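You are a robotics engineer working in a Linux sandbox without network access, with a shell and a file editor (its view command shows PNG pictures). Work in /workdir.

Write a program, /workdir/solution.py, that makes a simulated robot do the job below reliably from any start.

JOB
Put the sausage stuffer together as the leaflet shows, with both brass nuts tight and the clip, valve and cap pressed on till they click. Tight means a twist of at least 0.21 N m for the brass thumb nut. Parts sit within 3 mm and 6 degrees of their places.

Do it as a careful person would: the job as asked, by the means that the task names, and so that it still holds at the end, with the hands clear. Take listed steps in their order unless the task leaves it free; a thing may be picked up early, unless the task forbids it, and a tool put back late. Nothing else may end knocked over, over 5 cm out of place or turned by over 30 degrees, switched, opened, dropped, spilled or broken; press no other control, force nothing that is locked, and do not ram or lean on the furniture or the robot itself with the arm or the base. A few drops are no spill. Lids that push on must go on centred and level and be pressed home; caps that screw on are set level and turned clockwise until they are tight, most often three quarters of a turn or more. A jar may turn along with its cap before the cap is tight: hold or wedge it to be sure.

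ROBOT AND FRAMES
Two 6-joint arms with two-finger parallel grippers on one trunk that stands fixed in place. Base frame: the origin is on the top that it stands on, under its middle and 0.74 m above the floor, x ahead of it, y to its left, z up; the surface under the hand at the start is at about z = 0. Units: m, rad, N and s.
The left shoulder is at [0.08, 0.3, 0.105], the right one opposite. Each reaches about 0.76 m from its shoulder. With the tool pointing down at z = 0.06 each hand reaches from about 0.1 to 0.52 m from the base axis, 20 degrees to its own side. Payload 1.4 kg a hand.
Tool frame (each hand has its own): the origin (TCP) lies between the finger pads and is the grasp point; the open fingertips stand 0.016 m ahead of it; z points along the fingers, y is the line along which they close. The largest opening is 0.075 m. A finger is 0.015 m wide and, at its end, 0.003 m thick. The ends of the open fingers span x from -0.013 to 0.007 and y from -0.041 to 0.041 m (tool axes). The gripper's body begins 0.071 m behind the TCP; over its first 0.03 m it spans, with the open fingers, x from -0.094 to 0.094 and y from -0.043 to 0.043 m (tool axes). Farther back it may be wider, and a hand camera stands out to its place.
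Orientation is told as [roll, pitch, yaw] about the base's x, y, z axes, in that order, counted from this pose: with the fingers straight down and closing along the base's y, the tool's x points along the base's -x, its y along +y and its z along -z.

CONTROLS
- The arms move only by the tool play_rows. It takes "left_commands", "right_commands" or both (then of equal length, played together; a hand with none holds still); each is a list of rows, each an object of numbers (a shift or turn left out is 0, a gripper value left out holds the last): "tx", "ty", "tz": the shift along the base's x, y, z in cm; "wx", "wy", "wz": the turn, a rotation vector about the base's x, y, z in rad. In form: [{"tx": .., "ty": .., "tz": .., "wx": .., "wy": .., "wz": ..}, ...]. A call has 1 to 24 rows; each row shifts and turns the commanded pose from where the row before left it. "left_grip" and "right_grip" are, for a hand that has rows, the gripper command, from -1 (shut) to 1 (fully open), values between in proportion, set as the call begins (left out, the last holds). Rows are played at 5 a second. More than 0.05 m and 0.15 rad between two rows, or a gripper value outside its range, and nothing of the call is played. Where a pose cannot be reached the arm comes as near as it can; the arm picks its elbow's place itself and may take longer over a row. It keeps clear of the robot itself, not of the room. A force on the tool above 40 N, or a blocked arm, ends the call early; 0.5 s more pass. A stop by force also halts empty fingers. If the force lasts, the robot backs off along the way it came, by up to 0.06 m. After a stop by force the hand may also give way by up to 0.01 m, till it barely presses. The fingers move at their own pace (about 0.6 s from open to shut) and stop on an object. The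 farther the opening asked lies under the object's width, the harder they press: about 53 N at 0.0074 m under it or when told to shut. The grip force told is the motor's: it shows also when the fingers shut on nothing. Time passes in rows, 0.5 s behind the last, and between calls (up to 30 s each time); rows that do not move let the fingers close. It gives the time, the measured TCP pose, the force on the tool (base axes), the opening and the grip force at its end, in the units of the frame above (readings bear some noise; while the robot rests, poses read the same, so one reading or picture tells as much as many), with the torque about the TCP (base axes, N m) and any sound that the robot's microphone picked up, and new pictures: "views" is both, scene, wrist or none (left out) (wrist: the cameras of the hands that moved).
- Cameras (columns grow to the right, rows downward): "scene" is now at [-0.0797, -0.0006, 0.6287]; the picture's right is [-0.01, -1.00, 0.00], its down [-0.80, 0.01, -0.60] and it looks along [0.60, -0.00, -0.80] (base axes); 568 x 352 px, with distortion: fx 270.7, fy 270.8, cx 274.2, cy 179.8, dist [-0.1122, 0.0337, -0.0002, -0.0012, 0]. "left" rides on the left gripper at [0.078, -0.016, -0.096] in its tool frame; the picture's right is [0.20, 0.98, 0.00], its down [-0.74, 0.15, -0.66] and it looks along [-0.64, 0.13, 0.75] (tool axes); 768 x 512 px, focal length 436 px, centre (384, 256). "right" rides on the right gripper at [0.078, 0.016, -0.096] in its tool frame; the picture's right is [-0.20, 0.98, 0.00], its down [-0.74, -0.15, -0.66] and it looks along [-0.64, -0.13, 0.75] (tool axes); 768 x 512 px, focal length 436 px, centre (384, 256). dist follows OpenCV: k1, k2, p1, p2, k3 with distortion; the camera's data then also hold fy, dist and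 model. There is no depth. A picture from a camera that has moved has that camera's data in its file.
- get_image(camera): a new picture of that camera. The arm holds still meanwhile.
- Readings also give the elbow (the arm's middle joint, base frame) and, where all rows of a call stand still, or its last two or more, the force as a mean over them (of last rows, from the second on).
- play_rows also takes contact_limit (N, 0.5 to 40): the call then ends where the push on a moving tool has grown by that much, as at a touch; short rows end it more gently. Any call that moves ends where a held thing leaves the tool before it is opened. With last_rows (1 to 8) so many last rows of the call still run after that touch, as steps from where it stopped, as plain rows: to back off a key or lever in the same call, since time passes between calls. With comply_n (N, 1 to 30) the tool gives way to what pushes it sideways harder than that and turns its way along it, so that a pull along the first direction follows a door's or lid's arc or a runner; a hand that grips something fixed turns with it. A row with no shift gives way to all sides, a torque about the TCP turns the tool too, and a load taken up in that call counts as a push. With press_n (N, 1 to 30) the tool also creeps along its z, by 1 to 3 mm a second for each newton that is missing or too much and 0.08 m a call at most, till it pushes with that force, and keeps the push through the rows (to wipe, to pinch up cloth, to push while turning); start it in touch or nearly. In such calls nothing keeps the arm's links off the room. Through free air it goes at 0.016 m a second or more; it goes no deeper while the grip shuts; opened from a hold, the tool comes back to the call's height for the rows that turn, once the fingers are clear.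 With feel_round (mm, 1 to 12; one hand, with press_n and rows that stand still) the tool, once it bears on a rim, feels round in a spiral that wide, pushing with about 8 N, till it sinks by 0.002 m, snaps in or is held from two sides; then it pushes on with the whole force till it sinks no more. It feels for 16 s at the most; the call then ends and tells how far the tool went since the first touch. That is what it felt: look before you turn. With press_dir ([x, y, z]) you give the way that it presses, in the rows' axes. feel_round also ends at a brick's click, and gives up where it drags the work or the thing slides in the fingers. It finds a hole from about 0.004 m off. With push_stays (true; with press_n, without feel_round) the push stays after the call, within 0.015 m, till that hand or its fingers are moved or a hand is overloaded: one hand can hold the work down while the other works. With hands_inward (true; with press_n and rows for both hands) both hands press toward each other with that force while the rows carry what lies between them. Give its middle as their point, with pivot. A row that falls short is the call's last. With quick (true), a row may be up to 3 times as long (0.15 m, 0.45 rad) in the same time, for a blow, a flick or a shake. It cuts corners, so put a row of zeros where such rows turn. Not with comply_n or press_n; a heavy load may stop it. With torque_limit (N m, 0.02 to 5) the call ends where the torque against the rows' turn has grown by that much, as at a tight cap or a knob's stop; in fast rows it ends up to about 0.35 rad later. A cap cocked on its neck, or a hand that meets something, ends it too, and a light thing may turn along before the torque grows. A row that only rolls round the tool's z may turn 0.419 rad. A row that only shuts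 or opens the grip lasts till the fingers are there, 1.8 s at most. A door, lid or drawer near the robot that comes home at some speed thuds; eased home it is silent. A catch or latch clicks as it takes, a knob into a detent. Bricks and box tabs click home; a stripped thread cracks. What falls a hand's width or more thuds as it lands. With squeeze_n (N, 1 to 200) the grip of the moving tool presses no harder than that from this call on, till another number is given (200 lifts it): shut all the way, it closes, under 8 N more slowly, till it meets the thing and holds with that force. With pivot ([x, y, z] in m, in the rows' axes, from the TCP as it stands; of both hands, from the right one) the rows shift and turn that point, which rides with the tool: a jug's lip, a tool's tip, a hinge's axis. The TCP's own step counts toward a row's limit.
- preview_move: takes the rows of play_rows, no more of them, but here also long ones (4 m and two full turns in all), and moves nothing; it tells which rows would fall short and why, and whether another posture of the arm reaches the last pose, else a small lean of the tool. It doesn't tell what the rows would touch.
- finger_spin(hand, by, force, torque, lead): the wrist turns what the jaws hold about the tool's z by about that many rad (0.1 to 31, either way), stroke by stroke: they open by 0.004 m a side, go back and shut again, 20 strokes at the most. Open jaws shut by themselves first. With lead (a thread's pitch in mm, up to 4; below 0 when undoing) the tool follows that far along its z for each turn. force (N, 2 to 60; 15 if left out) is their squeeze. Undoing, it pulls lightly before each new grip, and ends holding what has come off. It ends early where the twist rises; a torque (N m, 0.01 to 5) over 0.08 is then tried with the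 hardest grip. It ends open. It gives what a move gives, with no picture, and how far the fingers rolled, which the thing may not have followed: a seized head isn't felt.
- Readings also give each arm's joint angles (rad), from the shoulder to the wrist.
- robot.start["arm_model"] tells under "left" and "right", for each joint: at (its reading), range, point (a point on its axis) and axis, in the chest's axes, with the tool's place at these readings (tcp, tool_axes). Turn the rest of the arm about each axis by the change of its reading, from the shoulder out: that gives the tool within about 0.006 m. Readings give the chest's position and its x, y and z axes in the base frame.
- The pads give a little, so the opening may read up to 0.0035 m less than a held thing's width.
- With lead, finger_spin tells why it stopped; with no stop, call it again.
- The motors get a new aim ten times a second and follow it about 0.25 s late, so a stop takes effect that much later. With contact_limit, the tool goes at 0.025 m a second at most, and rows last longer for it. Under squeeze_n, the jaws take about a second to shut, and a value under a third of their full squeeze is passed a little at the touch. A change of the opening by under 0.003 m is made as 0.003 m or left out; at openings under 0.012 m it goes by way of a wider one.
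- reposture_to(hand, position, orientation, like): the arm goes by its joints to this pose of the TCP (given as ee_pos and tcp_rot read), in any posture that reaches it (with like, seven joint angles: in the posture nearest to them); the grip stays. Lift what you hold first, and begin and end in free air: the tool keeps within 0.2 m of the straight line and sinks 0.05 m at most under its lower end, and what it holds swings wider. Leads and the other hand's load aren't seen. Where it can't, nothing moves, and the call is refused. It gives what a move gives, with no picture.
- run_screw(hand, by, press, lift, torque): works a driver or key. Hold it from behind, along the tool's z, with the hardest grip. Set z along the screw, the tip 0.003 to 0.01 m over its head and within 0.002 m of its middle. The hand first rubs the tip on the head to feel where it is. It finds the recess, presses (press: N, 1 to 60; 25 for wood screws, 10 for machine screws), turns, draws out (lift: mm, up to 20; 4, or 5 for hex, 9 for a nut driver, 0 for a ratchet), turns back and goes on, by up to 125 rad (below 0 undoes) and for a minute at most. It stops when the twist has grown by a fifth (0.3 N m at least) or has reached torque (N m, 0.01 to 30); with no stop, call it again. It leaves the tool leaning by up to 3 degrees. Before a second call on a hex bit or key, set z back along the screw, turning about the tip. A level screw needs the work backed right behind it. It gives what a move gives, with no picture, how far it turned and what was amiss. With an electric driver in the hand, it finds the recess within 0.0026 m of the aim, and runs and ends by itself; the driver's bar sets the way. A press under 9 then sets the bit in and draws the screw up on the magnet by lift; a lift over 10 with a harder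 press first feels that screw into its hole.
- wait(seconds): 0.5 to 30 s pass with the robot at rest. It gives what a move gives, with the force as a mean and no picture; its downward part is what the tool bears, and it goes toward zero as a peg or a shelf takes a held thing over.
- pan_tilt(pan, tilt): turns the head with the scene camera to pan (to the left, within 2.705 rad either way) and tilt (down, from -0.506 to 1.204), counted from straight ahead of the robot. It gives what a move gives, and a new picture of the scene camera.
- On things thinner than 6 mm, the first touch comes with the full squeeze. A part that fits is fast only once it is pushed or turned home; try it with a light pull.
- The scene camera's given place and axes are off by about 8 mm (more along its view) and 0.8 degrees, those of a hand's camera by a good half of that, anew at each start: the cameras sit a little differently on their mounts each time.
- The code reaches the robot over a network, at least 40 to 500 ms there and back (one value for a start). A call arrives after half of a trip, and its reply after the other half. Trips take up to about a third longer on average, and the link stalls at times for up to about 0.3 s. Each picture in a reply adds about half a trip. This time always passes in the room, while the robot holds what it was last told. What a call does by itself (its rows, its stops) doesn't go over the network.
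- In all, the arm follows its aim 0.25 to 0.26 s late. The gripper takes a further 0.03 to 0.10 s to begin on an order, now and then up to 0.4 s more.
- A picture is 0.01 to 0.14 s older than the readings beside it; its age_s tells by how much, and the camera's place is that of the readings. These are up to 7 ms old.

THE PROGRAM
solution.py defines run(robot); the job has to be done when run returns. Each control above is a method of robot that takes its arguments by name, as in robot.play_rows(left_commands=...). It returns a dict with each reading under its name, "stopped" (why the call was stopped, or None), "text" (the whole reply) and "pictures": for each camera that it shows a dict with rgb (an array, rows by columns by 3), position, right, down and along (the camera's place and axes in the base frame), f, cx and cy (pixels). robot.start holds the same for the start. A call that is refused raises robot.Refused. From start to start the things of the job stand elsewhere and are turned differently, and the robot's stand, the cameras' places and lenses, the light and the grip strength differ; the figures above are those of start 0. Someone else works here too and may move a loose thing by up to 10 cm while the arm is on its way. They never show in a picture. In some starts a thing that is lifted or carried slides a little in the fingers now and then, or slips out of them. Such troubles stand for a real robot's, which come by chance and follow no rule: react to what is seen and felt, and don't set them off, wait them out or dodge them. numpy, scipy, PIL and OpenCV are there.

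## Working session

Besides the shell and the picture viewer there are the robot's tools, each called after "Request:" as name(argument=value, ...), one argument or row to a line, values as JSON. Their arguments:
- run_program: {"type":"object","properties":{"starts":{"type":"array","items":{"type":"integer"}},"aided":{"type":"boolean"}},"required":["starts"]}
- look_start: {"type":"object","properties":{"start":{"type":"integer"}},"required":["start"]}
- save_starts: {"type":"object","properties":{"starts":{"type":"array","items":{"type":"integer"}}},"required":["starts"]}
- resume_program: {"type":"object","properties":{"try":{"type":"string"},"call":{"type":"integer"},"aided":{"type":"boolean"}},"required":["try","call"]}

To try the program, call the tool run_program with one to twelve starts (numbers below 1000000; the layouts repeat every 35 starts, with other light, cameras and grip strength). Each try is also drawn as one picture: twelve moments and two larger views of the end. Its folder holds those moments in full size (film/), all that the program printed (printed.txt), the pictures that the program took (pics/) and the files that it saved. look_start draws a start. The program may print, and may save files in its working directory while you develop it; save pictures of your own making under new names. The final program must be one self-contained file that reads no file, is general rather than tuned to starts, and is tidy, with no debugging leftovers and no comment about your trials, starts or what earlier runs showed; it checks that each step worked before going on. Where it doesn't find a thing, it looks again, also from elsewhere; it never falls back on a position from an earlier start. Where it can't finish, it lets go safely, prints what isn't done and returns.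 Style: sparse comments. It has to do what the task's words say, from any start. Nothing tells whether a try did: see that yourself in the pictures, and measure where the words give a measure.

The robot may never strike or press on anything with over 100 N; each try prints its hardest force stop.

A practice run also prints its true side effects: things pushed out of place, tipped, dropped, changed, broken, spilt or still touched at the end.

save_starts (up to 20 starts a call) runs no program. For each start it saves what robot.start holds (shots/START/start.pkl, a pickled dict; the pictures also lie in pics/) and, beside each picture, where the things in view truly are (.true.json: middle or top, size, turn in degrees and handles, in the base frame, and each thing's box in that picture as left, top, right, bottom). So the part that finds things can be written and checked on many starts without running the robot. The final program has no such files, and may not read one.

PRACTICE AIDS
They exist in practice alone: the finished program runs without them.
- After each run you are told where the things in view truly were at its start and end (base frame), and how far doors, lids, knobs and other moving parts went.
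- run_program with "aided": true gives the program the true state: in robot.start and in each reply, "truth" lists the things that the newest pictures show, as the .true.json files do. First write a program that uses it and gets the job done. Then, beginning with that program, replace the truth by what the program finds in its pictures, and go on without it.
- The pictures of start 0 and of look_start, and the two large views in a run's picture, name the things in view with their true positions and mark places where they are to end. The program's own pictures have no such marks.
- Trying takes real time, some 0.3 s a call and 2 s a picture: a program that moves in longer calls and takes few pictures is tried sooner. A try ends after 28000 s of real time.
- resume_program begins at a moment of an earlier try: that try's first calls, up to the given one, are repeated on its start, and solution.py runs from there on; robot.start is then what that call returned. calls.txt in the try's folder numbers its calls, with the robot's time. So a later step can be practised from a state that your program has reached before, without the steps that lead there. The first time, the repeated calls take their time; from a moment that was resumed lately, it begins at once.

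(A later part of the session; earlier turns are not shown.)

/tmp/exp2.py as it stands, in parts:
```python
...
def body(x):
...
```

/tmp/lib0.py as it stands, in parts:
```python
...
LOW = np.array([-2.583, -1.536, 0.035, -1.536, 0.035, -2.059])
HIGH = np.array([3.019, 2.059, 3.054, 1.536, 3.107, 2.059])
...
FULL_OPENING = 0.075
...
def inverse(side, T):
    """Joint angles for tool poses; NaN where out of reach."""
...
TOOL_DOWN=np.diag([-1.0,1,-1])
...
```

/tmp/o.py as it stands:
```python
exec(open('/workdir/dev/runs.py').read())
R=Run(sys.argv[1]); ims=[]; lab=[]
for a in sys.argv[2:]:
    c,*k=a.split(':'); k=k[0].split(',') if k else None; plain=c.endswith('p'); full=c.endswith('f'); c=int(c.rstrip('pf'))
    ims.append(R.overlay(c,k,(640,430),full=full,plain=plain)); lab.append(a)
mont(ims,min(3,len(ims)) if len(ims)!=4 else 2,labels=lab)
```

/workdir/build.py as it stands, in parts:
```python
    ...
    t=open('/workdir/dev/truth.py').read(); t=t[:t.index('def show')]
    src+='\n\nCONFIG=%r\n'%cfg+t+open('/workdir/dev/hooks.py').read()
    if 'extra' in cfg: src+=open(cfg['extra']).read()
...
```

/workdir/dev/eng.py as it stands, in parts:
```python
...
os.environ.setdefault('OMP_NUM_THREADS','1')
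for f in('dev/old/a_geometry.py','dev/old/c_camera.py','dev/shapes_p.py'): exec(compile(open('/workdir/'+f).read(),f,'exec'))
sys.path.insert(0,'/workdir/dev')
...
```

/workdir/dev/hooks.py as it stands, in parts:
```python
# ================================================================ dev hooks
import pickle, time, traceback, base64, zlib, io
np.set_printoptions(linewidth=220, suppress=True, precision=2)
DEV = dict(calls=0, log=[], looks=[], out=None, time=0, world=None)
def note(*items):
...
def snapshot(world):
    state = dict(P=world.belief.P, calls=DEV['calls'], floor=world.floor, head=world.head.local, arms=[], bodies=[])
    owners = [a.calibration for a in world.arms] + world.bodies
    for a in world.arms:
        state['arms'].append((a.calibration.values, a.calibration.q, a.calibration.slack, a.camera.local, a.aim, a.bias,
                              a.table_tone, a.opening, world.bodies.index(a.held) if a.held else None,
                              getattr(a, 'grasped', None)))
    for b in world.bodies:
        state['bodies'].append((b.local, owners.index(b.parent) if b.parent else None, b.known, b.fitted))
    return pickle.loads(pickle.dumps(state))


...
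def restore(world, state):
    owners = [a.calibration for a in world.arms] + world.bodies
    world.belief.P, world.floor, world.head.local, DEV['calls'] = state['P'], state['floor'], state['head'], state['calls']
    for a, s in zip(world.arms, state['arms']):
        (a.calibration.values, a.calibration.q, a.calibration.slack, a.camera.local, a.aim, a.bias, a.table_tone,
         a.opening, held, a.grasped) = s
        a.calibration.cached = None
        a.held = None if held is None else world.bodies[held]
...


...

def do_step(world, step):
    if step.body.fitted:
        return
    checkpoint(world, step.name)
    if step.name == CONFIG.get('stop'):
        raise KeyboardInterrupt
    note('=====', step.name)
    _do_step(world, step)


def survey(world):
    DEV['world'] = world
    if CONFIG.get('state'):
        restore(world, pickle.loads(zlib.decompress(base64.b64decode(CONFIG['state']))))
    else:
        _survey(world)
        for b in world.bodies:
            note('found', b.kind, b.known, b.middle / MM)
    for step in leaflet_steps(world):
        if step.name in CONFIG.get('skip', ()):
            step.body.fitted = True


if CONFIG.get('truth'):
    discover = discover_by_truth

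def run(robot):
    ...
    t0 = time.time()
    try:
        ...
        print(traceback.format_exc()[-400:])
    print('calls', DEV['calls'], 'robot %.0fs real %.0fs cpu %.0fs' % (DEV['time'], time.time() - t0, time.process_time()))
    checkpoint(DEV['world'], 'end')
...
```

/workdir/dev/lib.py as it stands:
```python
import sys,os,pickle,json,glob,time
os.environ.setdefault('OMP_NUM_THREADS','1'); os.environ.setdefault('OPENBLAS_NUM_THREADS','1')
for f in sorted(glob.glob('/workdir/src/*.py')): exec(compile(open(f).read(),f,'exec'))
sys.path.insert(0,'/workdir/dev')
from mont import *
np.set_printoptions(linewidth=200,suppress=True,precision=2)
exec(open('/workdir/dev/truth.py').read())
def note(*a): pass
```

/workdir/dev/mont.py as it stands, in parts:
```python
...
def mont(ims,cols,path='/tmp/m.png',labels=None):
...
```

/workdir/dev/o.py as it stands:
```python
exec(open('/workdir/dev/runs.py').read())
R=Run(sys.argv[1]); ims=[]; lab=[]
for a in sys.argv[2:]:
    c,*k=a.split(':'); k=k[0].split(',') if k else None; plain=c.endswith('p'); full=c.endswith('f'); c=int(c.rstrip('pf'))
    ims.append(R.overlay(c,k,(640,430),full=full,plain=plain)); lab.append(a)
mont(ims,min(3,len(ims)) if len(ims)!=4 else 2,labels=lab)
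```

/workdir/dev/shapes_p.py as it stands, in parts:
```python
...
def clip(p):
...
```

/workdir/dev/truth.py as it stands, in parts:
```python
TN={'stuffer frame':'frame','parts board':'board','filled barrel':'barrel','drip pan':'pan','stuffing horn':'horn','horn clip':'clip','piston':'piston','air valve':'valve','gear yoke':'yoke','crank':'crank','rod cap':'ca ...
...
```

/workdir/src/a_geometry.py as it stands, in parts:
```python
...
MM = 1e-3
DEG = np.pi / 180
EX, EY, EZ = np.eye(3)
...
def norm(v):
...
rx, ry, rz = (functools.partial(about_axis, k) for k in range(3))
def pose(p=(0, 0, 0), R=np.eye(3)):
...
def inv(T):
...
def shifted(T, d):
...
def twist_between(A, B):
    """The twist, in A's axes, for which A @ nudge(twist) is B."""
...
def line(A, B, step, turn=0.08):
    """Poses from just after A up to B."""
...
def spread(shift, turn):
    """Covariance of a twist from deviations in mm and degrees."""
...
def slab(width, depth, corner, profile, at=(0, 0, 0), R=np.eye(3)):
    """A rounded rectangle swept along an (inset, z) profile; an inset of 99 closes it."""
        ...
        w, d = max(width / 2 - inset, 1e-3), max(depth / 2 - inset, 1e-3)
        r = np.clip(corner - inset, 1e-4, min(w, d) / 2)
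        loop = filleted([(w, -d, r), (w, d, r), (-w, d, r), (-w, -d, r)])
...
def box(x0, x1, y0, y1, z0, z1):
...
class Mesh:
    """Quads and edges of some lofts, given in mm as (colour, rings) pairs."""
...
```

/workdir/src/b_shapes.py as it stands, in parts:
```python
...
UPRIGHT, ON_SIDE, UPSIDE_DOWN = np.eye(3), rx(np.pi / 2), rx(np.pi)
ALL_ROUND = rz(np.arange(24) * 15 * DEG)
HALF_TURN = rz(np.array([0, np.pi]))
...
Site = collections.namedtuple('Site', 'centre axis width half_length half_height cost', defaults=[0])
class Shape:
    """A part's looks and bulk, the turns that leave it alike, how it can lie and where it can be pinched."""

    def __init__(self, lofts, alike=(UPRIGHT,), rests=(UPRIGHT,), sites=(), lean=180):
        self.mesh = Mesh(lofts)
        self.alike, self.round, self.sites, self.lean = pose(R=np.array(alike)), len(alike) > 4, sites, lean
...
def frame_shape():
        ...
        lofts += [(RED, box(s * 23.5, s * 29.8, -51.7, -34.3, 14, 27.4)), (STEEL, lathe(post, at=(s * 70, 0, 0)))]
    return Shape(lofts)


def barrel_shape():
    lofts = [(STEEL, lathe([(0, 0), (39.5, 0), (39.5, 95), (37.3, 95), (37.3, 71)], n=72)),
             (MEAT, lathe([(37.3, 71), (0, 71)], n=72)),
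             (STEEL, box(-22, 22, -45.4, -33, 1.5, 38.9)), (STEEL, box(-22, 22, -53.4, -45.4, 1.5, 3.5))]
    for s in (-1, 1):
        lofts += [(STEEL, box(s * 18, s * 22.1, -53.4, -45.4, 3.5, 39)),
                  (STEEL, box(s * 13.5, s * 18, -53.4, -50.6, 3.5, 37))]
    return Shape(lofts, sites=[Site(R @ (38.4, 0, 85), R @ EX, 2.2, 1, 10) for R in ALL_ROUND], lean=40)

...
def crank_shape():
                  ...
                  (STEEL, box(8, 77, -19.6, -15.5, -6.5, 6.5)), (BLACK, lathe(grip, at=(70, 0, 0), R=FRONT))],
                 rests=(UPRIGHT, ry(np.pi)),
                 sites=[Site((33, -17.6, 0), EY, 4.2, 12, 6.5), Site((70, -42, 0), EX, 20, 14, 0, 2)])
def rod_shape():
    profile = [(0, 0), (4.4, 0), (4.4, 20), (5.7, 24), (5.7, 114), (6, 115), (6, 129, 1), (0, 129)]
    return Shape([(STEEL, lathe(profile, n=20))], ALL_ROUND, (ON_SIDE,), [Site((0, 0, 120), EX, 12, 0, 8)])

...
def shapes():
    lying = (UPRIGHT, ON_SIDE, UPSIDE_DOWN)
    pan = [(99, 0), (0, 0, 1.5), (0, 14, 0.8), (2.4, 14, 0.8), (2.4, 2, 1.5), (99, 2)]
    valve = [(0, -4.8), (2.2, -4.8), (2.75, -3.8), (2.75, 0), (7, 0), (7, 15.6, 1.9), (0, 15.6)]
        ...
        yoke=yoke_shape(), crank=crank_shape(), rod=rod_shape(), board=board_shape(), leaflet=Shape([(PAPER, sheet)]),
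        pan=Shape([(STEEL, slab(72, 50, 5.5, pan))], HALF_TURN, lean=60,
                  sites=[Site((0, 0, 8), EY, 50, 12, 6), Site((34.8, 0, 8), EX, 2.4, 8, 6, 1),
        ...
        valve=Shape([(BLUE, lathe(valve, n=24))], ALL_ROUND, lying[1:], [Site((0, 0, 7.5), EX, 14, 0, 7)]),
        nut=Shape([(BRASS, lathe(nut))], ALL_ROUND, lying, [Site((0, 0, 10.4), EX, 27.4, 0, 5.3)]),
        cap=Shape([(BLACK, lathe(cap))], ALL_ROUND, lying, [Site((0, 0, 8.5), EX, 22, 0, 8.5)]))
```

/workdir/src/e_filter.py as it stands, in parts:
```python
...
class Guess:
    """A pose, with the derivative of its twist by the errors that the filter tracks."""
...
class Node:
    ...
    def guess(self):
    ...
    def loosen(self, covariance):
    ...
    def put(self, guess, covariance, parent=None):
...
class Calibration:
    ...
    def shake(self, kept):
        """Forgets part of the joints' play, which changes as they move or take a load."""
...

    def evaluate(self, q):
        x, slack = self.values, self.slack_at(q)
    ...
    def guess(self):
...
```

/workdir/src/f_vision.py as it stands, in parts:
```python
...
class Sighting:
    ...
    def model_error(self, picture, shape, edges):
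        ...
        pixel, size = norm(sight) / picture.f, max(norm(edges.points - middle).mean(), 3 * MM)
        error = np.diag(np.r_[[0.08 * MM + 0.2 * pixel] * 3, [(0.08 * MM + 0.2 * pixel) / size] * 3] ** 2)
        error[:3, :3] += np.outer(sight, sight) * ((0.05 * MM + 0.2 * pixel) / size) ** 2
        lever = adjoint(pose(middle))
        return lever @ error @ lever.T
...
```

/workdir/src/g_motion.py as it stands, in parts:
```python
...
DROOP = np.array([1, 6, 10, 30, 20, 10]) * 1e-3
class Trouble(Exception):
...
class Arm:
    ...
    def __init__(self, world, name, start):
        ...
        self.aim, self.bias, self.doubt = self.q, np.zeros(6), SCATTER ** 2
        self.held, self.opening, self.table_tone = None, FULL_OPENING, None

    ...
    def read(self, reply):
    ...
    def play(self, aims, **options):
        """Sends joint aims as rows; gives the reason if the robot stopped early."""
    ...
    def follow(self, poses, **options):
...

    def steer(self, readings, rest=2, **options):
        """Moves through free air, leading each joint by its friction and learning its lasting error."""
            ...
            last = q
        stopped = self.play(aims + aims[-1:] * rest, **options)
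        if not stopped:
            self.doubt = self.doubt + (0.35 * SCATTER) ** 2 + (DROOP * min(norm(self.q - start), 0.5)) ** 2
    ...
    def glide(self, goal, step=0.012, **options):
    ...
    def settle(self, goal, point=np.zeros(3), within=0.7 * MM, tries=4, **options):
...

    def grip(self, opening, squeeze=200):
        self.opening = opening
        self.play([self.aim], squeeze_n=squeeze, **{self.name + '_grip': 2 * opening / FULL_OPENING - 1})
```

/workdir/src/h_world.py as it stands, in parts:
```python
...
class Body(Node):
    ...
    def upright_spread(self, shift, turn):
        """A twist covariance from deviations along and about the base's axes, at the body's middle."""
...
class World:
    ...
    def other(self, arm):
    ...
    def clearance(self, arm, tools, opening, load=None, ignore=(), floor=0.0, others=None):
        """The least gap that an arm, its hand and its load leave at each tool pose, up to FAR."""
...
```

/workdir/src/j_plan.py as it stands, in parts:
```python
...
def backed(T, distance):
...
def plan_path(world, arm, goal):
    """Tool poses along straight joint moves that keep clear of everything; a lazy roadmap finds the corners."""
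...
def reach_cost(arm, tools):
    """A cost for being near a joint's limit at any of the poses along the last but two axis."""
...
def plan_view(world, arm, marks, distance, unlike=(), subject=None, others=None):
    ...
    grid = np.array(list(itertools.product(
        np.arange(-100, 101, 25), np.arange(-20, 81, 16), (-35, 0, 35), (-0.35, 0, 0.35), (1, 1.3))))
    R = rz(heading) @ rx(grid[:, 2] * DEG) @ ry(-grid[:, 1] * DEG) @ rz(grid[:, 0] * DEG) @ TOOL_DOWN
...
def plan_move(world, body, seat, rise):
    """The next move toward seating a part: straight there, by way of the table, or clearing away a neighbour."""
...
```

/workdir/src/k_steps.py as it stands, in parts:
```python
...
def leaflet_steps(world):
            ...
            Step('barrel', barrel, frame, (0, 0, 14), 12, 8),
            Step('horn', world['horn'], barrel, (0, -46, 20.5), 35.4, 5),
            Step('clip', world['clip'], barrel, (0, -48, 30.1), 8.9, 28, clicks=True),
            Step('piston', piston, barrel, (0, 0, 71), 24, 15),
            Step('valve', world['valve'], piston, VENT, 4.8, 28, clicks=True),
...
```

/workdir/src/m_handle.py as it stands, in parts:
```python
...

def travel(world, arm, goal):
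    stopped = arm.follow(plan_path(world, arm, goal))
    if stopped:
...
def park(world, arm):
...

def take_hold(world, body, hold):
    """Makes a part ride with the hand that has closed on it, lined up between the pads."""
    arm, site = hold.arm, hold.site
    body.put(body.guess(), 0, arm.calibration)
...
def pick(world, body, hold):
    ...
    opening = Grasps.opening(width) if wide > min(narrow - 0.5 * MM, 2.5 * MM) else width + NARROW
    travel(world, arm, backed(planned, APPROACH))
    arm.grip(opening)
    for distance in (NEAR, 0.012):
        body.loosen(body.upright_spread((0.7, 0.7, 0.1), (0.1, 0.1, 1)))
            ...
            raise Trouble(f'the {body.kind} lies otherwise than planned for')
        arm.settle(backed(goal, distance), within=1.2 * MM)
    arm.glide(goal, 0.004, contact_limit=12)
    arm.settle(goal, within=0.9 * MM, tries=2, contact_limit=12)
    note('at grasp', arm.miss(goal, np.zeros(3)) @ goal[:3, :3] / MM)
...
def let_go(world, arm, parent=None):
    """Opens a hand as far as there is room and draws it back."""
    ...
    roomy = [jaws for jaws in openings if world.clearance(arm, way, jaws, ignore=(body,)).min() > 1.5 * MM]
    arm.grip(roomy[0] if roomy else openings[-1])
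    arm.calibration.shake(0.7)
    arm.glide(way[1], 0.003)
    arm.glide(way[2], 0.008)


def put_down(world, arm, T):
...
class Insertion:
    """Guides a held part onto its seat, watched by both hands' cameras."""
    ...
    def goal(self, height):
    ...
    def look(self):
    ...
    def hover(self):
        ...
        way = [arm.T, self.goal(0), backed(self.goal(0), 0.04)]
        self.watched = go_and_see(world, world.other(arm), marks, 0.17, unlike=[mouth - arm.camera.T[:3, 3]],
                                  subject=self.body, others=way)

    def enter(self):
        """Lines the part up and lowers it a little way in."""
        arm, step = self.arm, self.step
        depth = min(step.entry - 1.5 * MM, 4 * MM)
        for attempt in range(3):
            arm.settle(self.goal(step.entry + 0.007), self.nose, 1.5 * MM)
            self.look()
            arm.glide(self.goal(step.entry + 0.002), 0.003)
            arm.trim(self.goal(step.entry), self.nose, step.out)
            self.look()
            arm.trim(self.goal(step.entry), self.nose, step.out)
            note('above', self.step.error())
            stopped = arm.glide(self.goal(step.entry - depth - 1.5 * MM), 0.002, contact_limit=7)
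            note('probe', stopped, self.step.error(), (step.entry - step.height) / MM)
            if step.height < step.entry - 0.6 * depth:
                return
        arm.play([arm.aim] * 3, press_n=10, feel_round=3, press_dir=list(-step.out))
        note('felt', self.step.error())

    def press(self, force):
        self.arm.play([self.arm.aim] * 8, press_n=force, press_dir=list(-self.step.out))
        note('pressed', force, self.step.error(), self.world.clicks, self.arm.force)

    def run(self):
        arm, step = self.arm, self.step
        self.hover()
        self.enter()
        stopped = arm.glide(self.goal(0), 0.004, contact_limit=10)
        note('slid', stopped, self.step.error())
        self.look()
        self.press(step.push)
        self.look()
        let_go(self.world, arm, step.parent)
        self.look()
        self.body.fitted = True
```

View /tmp/m.png

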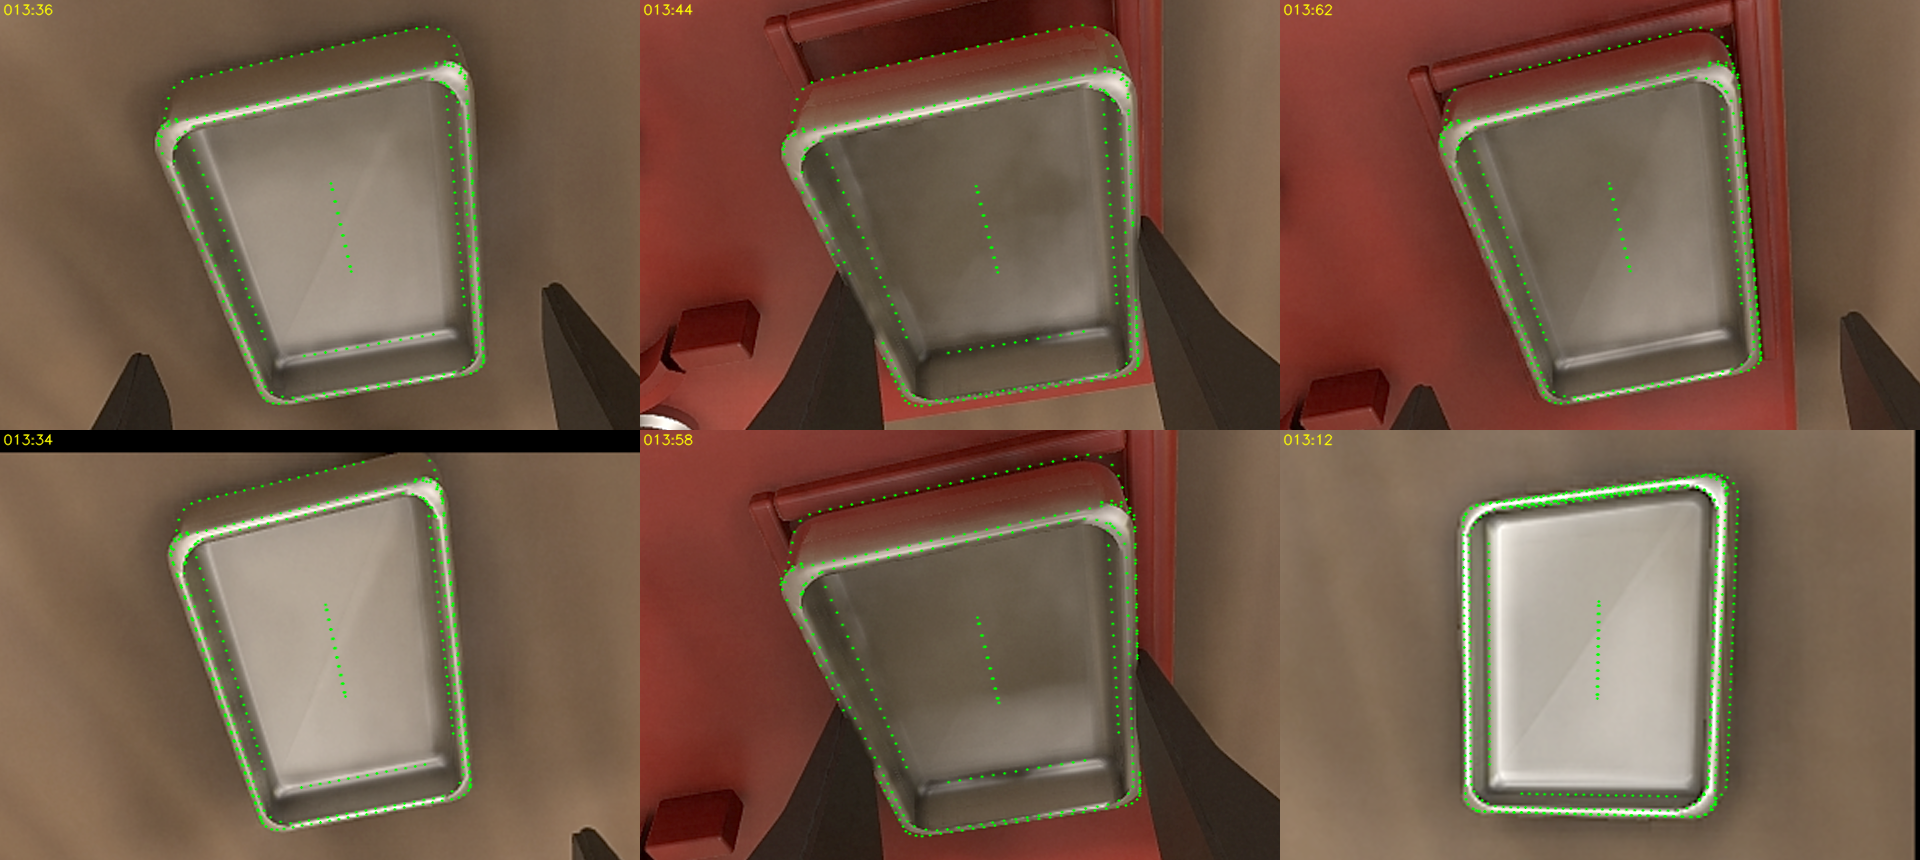

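```bash
cd /workdir && python3 - <<'EOF'
def sub(p,*pairs):
    p='/workdir/src/'+p; s=open(p).read()
    for a,b in zip(pairs[::2],pairs[1::2]):
        assert s.count(a)==1,(p,a,s.count(a)); s=s.replace(a,b)
    open(p,'w').write(s)
open('/workdir/dev/sub.py','w').write('''def sub(p,*pairs):
    p='/workdir/'+(p if '/' in p else 'src/'+p); s=open(p).read()
    for a,b in zip(pairs[::2],pairs[1::2]):
        assert s.count(a)==1,(p,a,s.count(a)); s=s.replace(a,b)
    open(p,'w').write(s)
def between(p,a,b,new):
    p='/workdir/'+(p if '/' in p else 'src/'+p); s=open(p).read(); i=s.index(a); j=s.index(b,i) if b else len(s)
    open(p,'w').write(s[:i]+new+s[j:])
''')
sub('a_geometry.py','r = np.clip(corner - inset, 1e-4, min(w, d) / 2)','r = min(corner, w / 2, d / 2)')
sub('b_shapes.py','sites=(), lean=180):\n        self.mesh = Mesh(lofts)','sites=(), lean=180, glare=0.1):\n        self.mesh, self.glare = Mesh(lofts), glare * MM',
 'pan = [(99, 0), (0, 0, 1.5), (0, 14, 0.8), (2.4, 14, 0.8), (2.4, 2, 1.5), (99, 2)]','pan = [(99, 0), (0, 0, 1.5), (0, 10), (0.25, 13.7), (1.9, 13.7), (2, 2, 1.5), (99, 2)]',
 'slab(72, 50, 5.5, pan))], HALF_TURN, lean=60,','slab(72, 50, 4.7, pan))], HALF_TURN, lean=60, glare=0.8,',
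 'for R in ALL_ROUND], lean=40)','for R in ALL_ROUND], lean=40, glare=0.4)',
 'rests=(UPRIGHT, ry(np.pi)),','rests=(UPRIGHT, ry(np.pi)), glare=0.4,',
 '[Site((0, 0, 120), EX, 12, 0, 8)])','[Site((0, 0, 120), EX, 12, 0, 8)], glare=0.4)',
 '[Site((0, 0, 10.4), EX, 27.4, 0, 5.3)])','[Site((0, 0, 10.4), EX, 27.4, 0, 5.3)], glare=0.25)',
 '    return Shape(lofts)\n\n\ndef barrel','    return Shape(lofts, glare=0.3)\n\n\ndef barrel',
 'box(-22, 22, -45.4, -33, 1.5, 38.9)','box(-22, 22, -45.4, -33, 3.5, 41)','box(-22, 22, -53.4, -45.4, 1.5, 3.5)','box(-22, 22, -53.4, -45.4, 3.5, 6.5)',
 '-53.4, -45.4, 3.5, 39)','-53.4, -45.4, 6.5, 41)','-53.4, -50.6, 3.5, 37)','-53.4, -50.6, 6.5, 39)')
sub('f_vision.py',"""        error = np.diag(np.r_[[0.08 * MM + 0.2 * pixel] * 3, [(0.08 * MM + 0.2 * pixel) / size] * 3] ** 2)
        error[:3, :3] += np.outer(sight, sight) * ((0.05 * MM + 0.2 * pixel) / size) ** 2
""","""        bias = shape.glare + 0.2 * pixel
        error = np.diag(np.r_[[0.4 * shape.glare + 0.2 * pixel] * 3, [bias / size] * 3] ** 2)
        error[:3, :3] += np.outer(sight, sight) * (bias / size) ** 2
""")
sub('k_steps.py','(0, -46, 20.5), 35.4','(0, -46, 24), 34','(0, -48, 30.1)','(0, -48.5, 32.2)','(0, 0, 71), 24','(0, 0, 73), 22')
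sub('j_plan.py','(-0.35, 0, 0.35), (1, 1.3))','(-0.35, 0, 0.35), (1, 1.25, 1.5))')
EOF
python3 dev/o.py 013 122p:horn 129p:horn 156p:barrel 179p:clip 192p:clip 236p:piston
```

```text
(no output)
```

View /tmp/m.png

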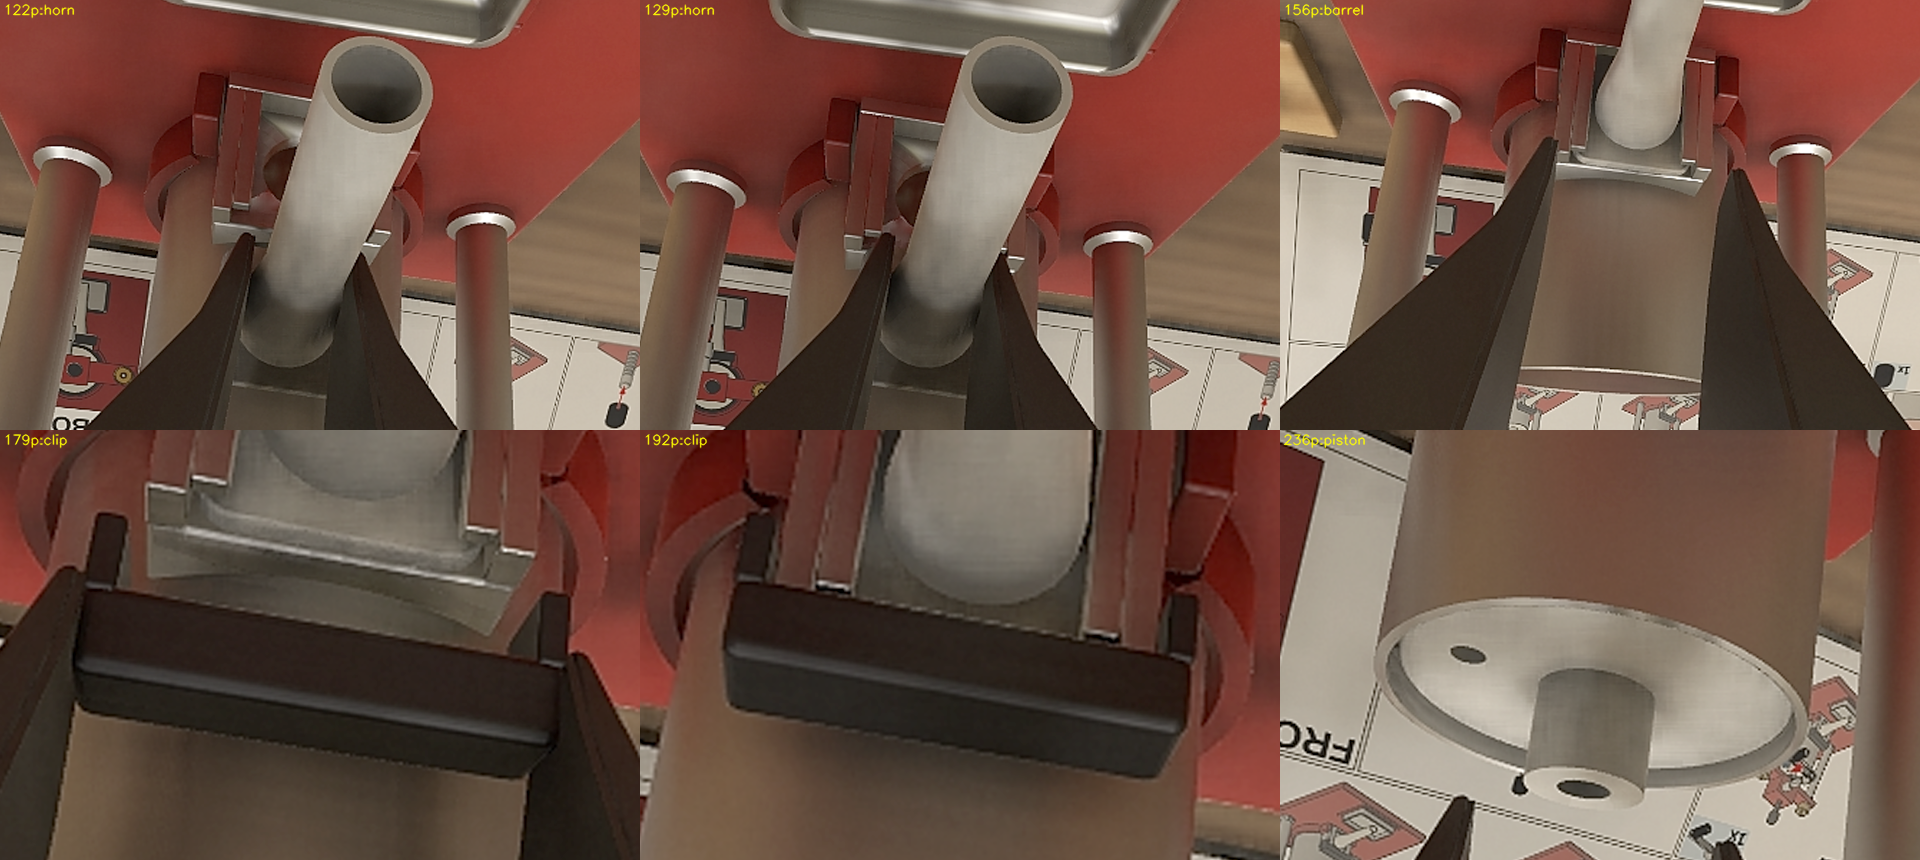

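```bash
cd /workdir && cat > /tmp/t.py <<'EOF'
exec(open('/workdir/dev/lib.py').read())
for z in (0.171,0.187):
  print('z',z)
  for yaw in (0,60,110):
    out=[]
    for r in np.arange(0.2,0.62,0.05):
        for p in np.arange(-5,60,.5):
            q=inverse(1,pose((0.06+r,0.3,z),ry(-p*DEG)@rz(yaw*DEG)@TOOL_DOWN))
            if np.isfinite(q).all() and (q>LOW).all() and (q<HIGH).all(): break
        out.append(p)
    print(yaw,out and np.array(out))
print(np.arange(0.2,0.62,0.05))
EOF
python3 /tmp/t.py
```

```text
z 0.171
0 [-2.5 -2.   1.   4.5 10.  16.5 25.5 35.5 45.5]
60 [-1.5 -2.  -0.5  3.   7.  13.  20.5 30.5 41. ]
110 [ 1.  -1.5 -1.5  0.5  3.5  8.  13.5 22.  32. ]
z 0.187
0 [ 2.5  2.5  4.5  8.  12.5 19.  28.  38.  47.5]
60 [ 3.5  2.   3.   6.  10.  15.5 23.  33.  43. ]
110 [ 5.5  2.5  2.   3.5  6.  10.  16.  24.  34. ]
[0.2  0.25 0.3  0.35 0.4  0.45 0.5  0.55 0.6 ]
```

```bash
cd /workdir && cat > /tmp/t.py <<'EOF'
exec(open('/workdir/dev/lib.py').read())
ims=[];lab=[]
for s in (1,2,5,7,9,11,14,19,21,26,27,33):
    st=pickle.load(open(f'shots/{s}/start.pkl','rb')); ims.append(np.ascontiguousarray(st['pictures']['scene']['rgb'])); lab.append(str(s))
mont(ims,3,labels=lab)
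import tab
names=collections.defaultdict(list)
for s,T in tab.T.items():
    for t in T:
        if t['name'] not in TN: names[t['name']].append((s,*t['centre'],*t['size']))
for k,v in names.items():
    v=np.array(v); print(k,len(v),'x',v[:,1].min(),v[:,1].max(),'|y|',abs(v[:,2]).min(),abs(v[:,2]).max(),'size',v[:,4:].max(0))
EOF
python3 /tmp/t.py
```

```text
drying arm 65 x 0.358 0.438 |y| 0.297 0.547 size [0.15 0.01 0.01]
broccoli rabe bundle 17 x 0.323 0.393 |y| 0.455 0.505 size [0.04 0.04 0.03]
dowel rest 5 x 0.378 0.378 |y| 0.297 0.397 size [0.1  0.25 0.02]
serving board 3 x 0.323 0.323 |y| 0.525 0.525 size [0.21 0.2  0.01]
```

View /tmp/m.png

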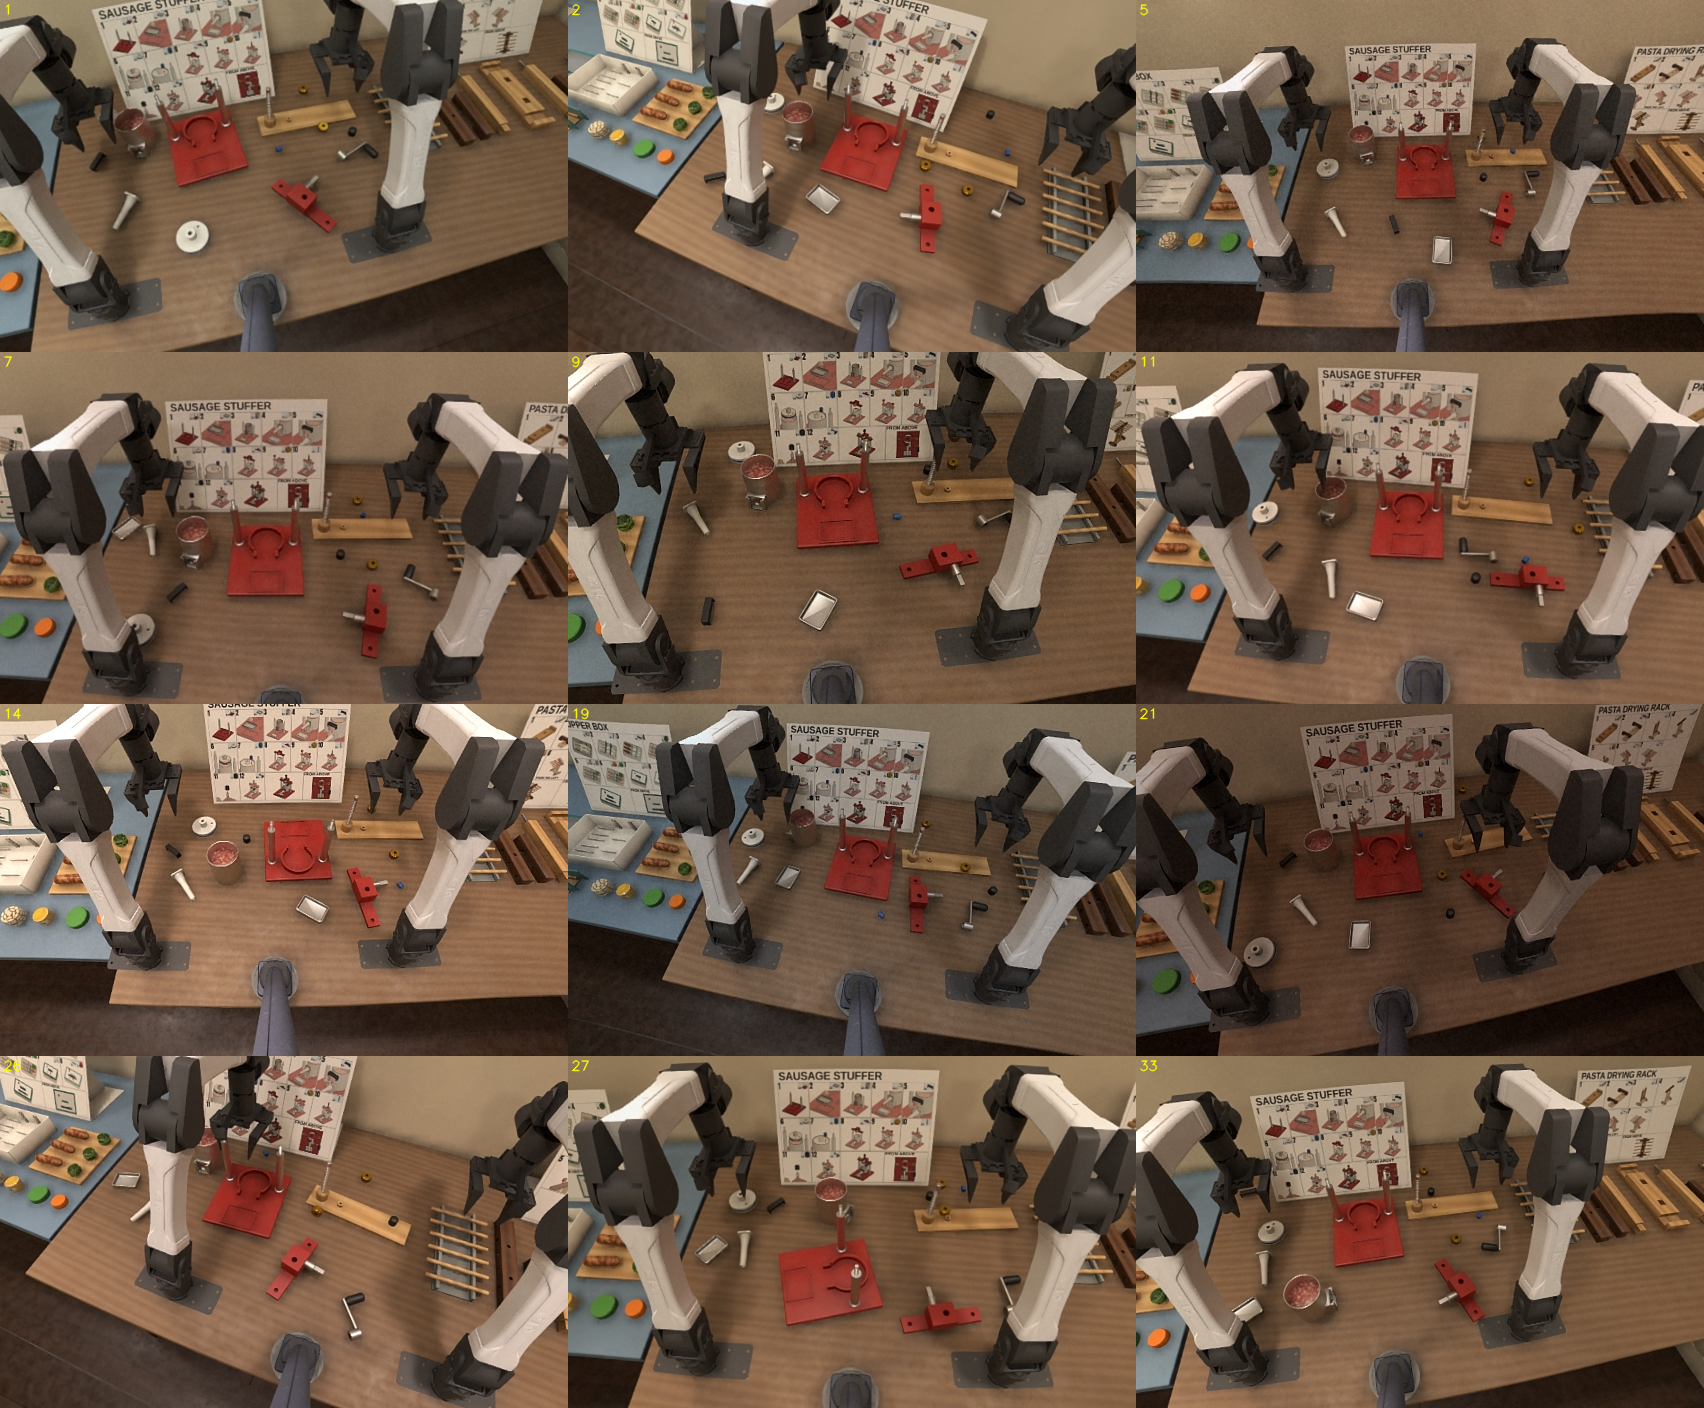

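```bash
cd /workdir && cat > /tmp/e.py <<'EOF'
exec(open('/workdir/dev/sub.py').read())
sub('g_motion.py','def steer(self, readings, rest=2, **options):','def steer(self, readings, rest=2, wait=0, free=True, **options):',
 'stopped = self.play(aims + aims[-1:] * rest, **options)\n        if not stopped:','stopped = self.play([self.aim] * wait + aims + aims[-1:] * rest, **options)\n        if free and not stopped:',
 """    def grip(self, opening, squeeze=200):
        self.opening = opening
        self.play([self.aim], squeeze_n=squeeze, **{self.name + '_grip': 2 * opening / FULL_OPENING - 1})
""","""    def jaws(self, opening, squeeze=200):
        return {'squeeze_n': squeeze, self.name + '_grip': 2 * min(opening / FULL_OPENING, 1) - 1}

    def grip(self, opening, squeeze=200):
        self.play([self.aim], **self.jaws(opening, squeeze))

    def changed_load(self):
        self.calibration.shake(0.7)
        self.doubt = self.doubt + DROOP ** 2
""","self.held, self.opening, self.table_tone = None, FULL_OPENING, None","self.held, self.table_tone = None, None")
sub('dev/hooks.py','a.table_tone, a.opening,','a.table_tone, a.doubt,','         a.opening, held','         a.doubt, held')
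sub('e_filter.py','    def evaluate(self, q):','''    def bend(self):
        """Allows for the joints giving way while the tool bears on something."""
        slot = slice(self.slot.start + self.PLAY.start, self.slot.start + self.PLAY.stop)
        self.belief.P[slot, slot] += np.diag((2 * self.PLAY_SIGMA) ** 2)

    def evaluate(self, q):''')
sub('m_handle.py',"""    travel(world, arm, backed(planned, APPROACH))
    arm.grip(opening)
""","""    travel(world, arm, backed(planned, APPROACH), **arm.jaws(opening))
""","""def travel(world, arm, goal):
    stopped = arm.follow(plan_path(world, arm, goal))""","""def travel(world, arm, goal, **options):
    stopped = arm.follow(plan_path(world, arm, goal), **options)""",
"""    take_hold(world, body, hold)
    arm.calibration.shake(0.7)
""","""    take_hold(world, body, hold)
    arm.changed_load()
""","""openings[-1])
    arm.calibration.shake(0.7)
    arm.glide(way[1], 0.003)
    arm.glide(way[2], 0.008)
""","""openings[-1])
    arm.changed_load()
    arm.follow(line(arm.T, way[1], 0.003) + line(way[1], way[2], 0.008))
""",
"arm.settle(backed(goal, distance), within=1.2 * MM)","arm.settle(backed(goal, distance), within=distance / 8, tries=2)",
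"arm.settle(goal, within=0.9 * MM, tries=2, contact_limit=12)","arm.settle(goal, within=1.3 * MM, tries=2, contact_limit=12)",
"marks, 0.17, unlike","marks, 0.22, unlike")
between('m_handle.py','    def enter(self):',None,'''    def enter(self):
        """Lines the part up and lowers it a little way in."""
        arm, step = self.arm, self.step
        depth = min(step.entry - 1.5 * MM, 4 * MM)
        for attempt in range(2):
            arm.settle(self.goal(step.entry + 0.008), self.nose, 2 * MM, 2)
            self.look()
            arm.glide(self.goal(step.entry + 0.003), 0.002)
            self.look()
            stopped = arm.glide(self.goal(step.entry - depth - 2 * MM), 0.0015, contact_limit=7)
            arm.calibration.bend()
            self.look()
            note('probe', bool(stopped), self.step.error(), 'in by', (step.entry - step.height) / MM)
            if step.height < step.entry - 0.6 * depth:
                return
        arm.play([arm.aim] * 3, press_n=10, feel_round=3, press_dir=list(-step.out))
        note('felt', self.step.error())

    def press(self, force):
        self.arm.play([self.arm.aim] * 8, press_n=force, press_dir=list(-self.step.out))
        self.arm.calibration.bend()
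        note('pressed', force, self.step.error(), self.world.clicks, self.arm.force)

    def screw(self):
        world, arm, step = self.world, self.arm, self.step
        hold = inv(self.body.local)
        for stroke in range(int(CONFIG.get('strokes', 30))):
            here = shifted(step.seat, (step.height - 1.5 * MM) * step.out) @ self.turn
            tools = here @ pose(R=rz(np.arange(-150, 151, 7.5) * DEG)) @ hold
            good = (reach_cost(arm, tools[:, None]) < 2) & (world.clearance(arm, tools, 0.037, ignore=[self.body]) > 2 * MM)
            labels = ndimage.label(good)[0]
            tools = tools[labels == labels[20]][::-1][:20]
            note('stroke', len(tools), labels[20])
            if stroke:
                self.body.put(self.body.guess(), 0, step.parent)
                arm.held = None
                now = np.argmin([norm(twist_between(arm.T, T)[3:]) for T in tools])
                arm.follow(shifted(tools[now::-1], 1.5 * MM * EZ), wait=3, **arm.jaws(0.037))
                arm.grip(0, 30)
                self.body.put(Guess(arm.T @ inv(hold)), spread(0.7, 2), arm.calibration)
                arm.held = self.body
            else:
                tools = tools[np.argmin([norm(twist_between(arm.T, T)[3:]) for T in tools]):]
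            stopped = arm.follow(tools, free=False, torque_limit=0.25)
            note('turned', stopped, 'torque', arm.torque, 'width', arm.width / MM, step.error())
            self.body.loosen(spread(0.5, 1))
            world.look(world.other(arm) if self.watched else arm, self.body, step.parent)
            note('look', step.error(), [t['centre'] for t in DEV['reply'].get('truth', []) if 'nut' in t['name']])
            if stopped:
                break

    def run(self):
        arm, step = self.arm, self.step
        self.hover()
        self.enter()
        stopped = arm.glide(self.goal(-1 * MM), 0.004, contact_limit=10)
        note('slid', bool(stopped), self.step.error())
        self.press(step.push)
        self.look()
        if self.body.kind == 'nut':
            self.screw()
        let_go(self.world, arm, step.parent)
        self.body.loosen(self.body.upright_spread((0.5, 0.5, 2), 1))
        self.look()
        self.body.fitted = True
''')
between('n_job.py','def do_step','def run','''def do_step(world, step):
    for _ in range(8):
        try:
            move = plan_move(world, step.body, step.seat, step.rise)
            if move is None:
                break
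            note('move', move.body.kind, move.hold.arm.name, move.stopover is not None)
            pick(world, move.body, move.hold)
            if move.stopover is None:
                Insertion(world, move.hold.arm, step).run()
                park(world, world.other(move.hold.arm))
                return
            put_down(world, move.hold.arm, move.stopover)
        except Trouble as trouble:
            note('TROUBLE', trouble)
            if any(arm.held for arm in world.arms):
                raise
            arm = move.hold.arm
            arm.glide(backed(arm.T, 0.04))
            move.body.loosen(move.body.upright_spread((5, 5, 0.3), (1, 1, 15)))
            world.look(arm, move.body)
    raise Trouble(f'there is no way to take the {step.name}')


''')
EOF
python3 /tmp/e.py && grep -n "truth" dev/hooks.py | head -3 && python3 -c "
import pickle
l=pickle.load(open('/workdir/runs/013_start11/log.pkl','rb')); print(type(l[44][3]['truth']), list(l[44][3]['truth'])[:3] )" | cut -c1-500; ./build.py truth=1 strokes=12
```

```text
110:def discover_by_truth(world, picture, camera):
111:    things = DEV['reply']['truth']
115:        kind, poses = truth_poses(t)
<class 'list'> [{'name': 'stuffer frame', 'centre': [0.386, 0.054, 0.086], 'size': [0.18, 0.21, 0.171], 'yaw': -90.0, 'tilt': 0, 'foot_top_z': [0.0, 0.171]}, {'name': 'drip pan', 'centre': [0.316, 0.05, 0.04], 'size': [0.072, 0.05, 0.014], 'yaw': -90.0, 'tilt': 0, 'foot_top_z': [0.033, 0.047]}, {'name': 'filled barrel', 'centre': [0.414, 0.252, 0.048], 'size': [0.079, 0.092, 0.095], 'yaw': -111.0, 'tilt': 0, 'foot_top_z': [0.0, 0.095]}]
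```

```bash
cd /workdir && python3 - <<'EOF'
exec(open('/workdir/dev/sub.py').read())
sub('dev/hooks.py',"time.time() - t0, time.process_time()))","time.time() - t0, time.process_time()),\n          'MB', resource.getrusage(0).ru_maxrss >> 10)","import pickle, time,","import pickle, resource, time,",
"    things = DEV['reply']['truth']\n","    things = DEV['reply']['truth']\n")
EOF
./build.py truth=1 strokes=12
```

```text
(no output)
```

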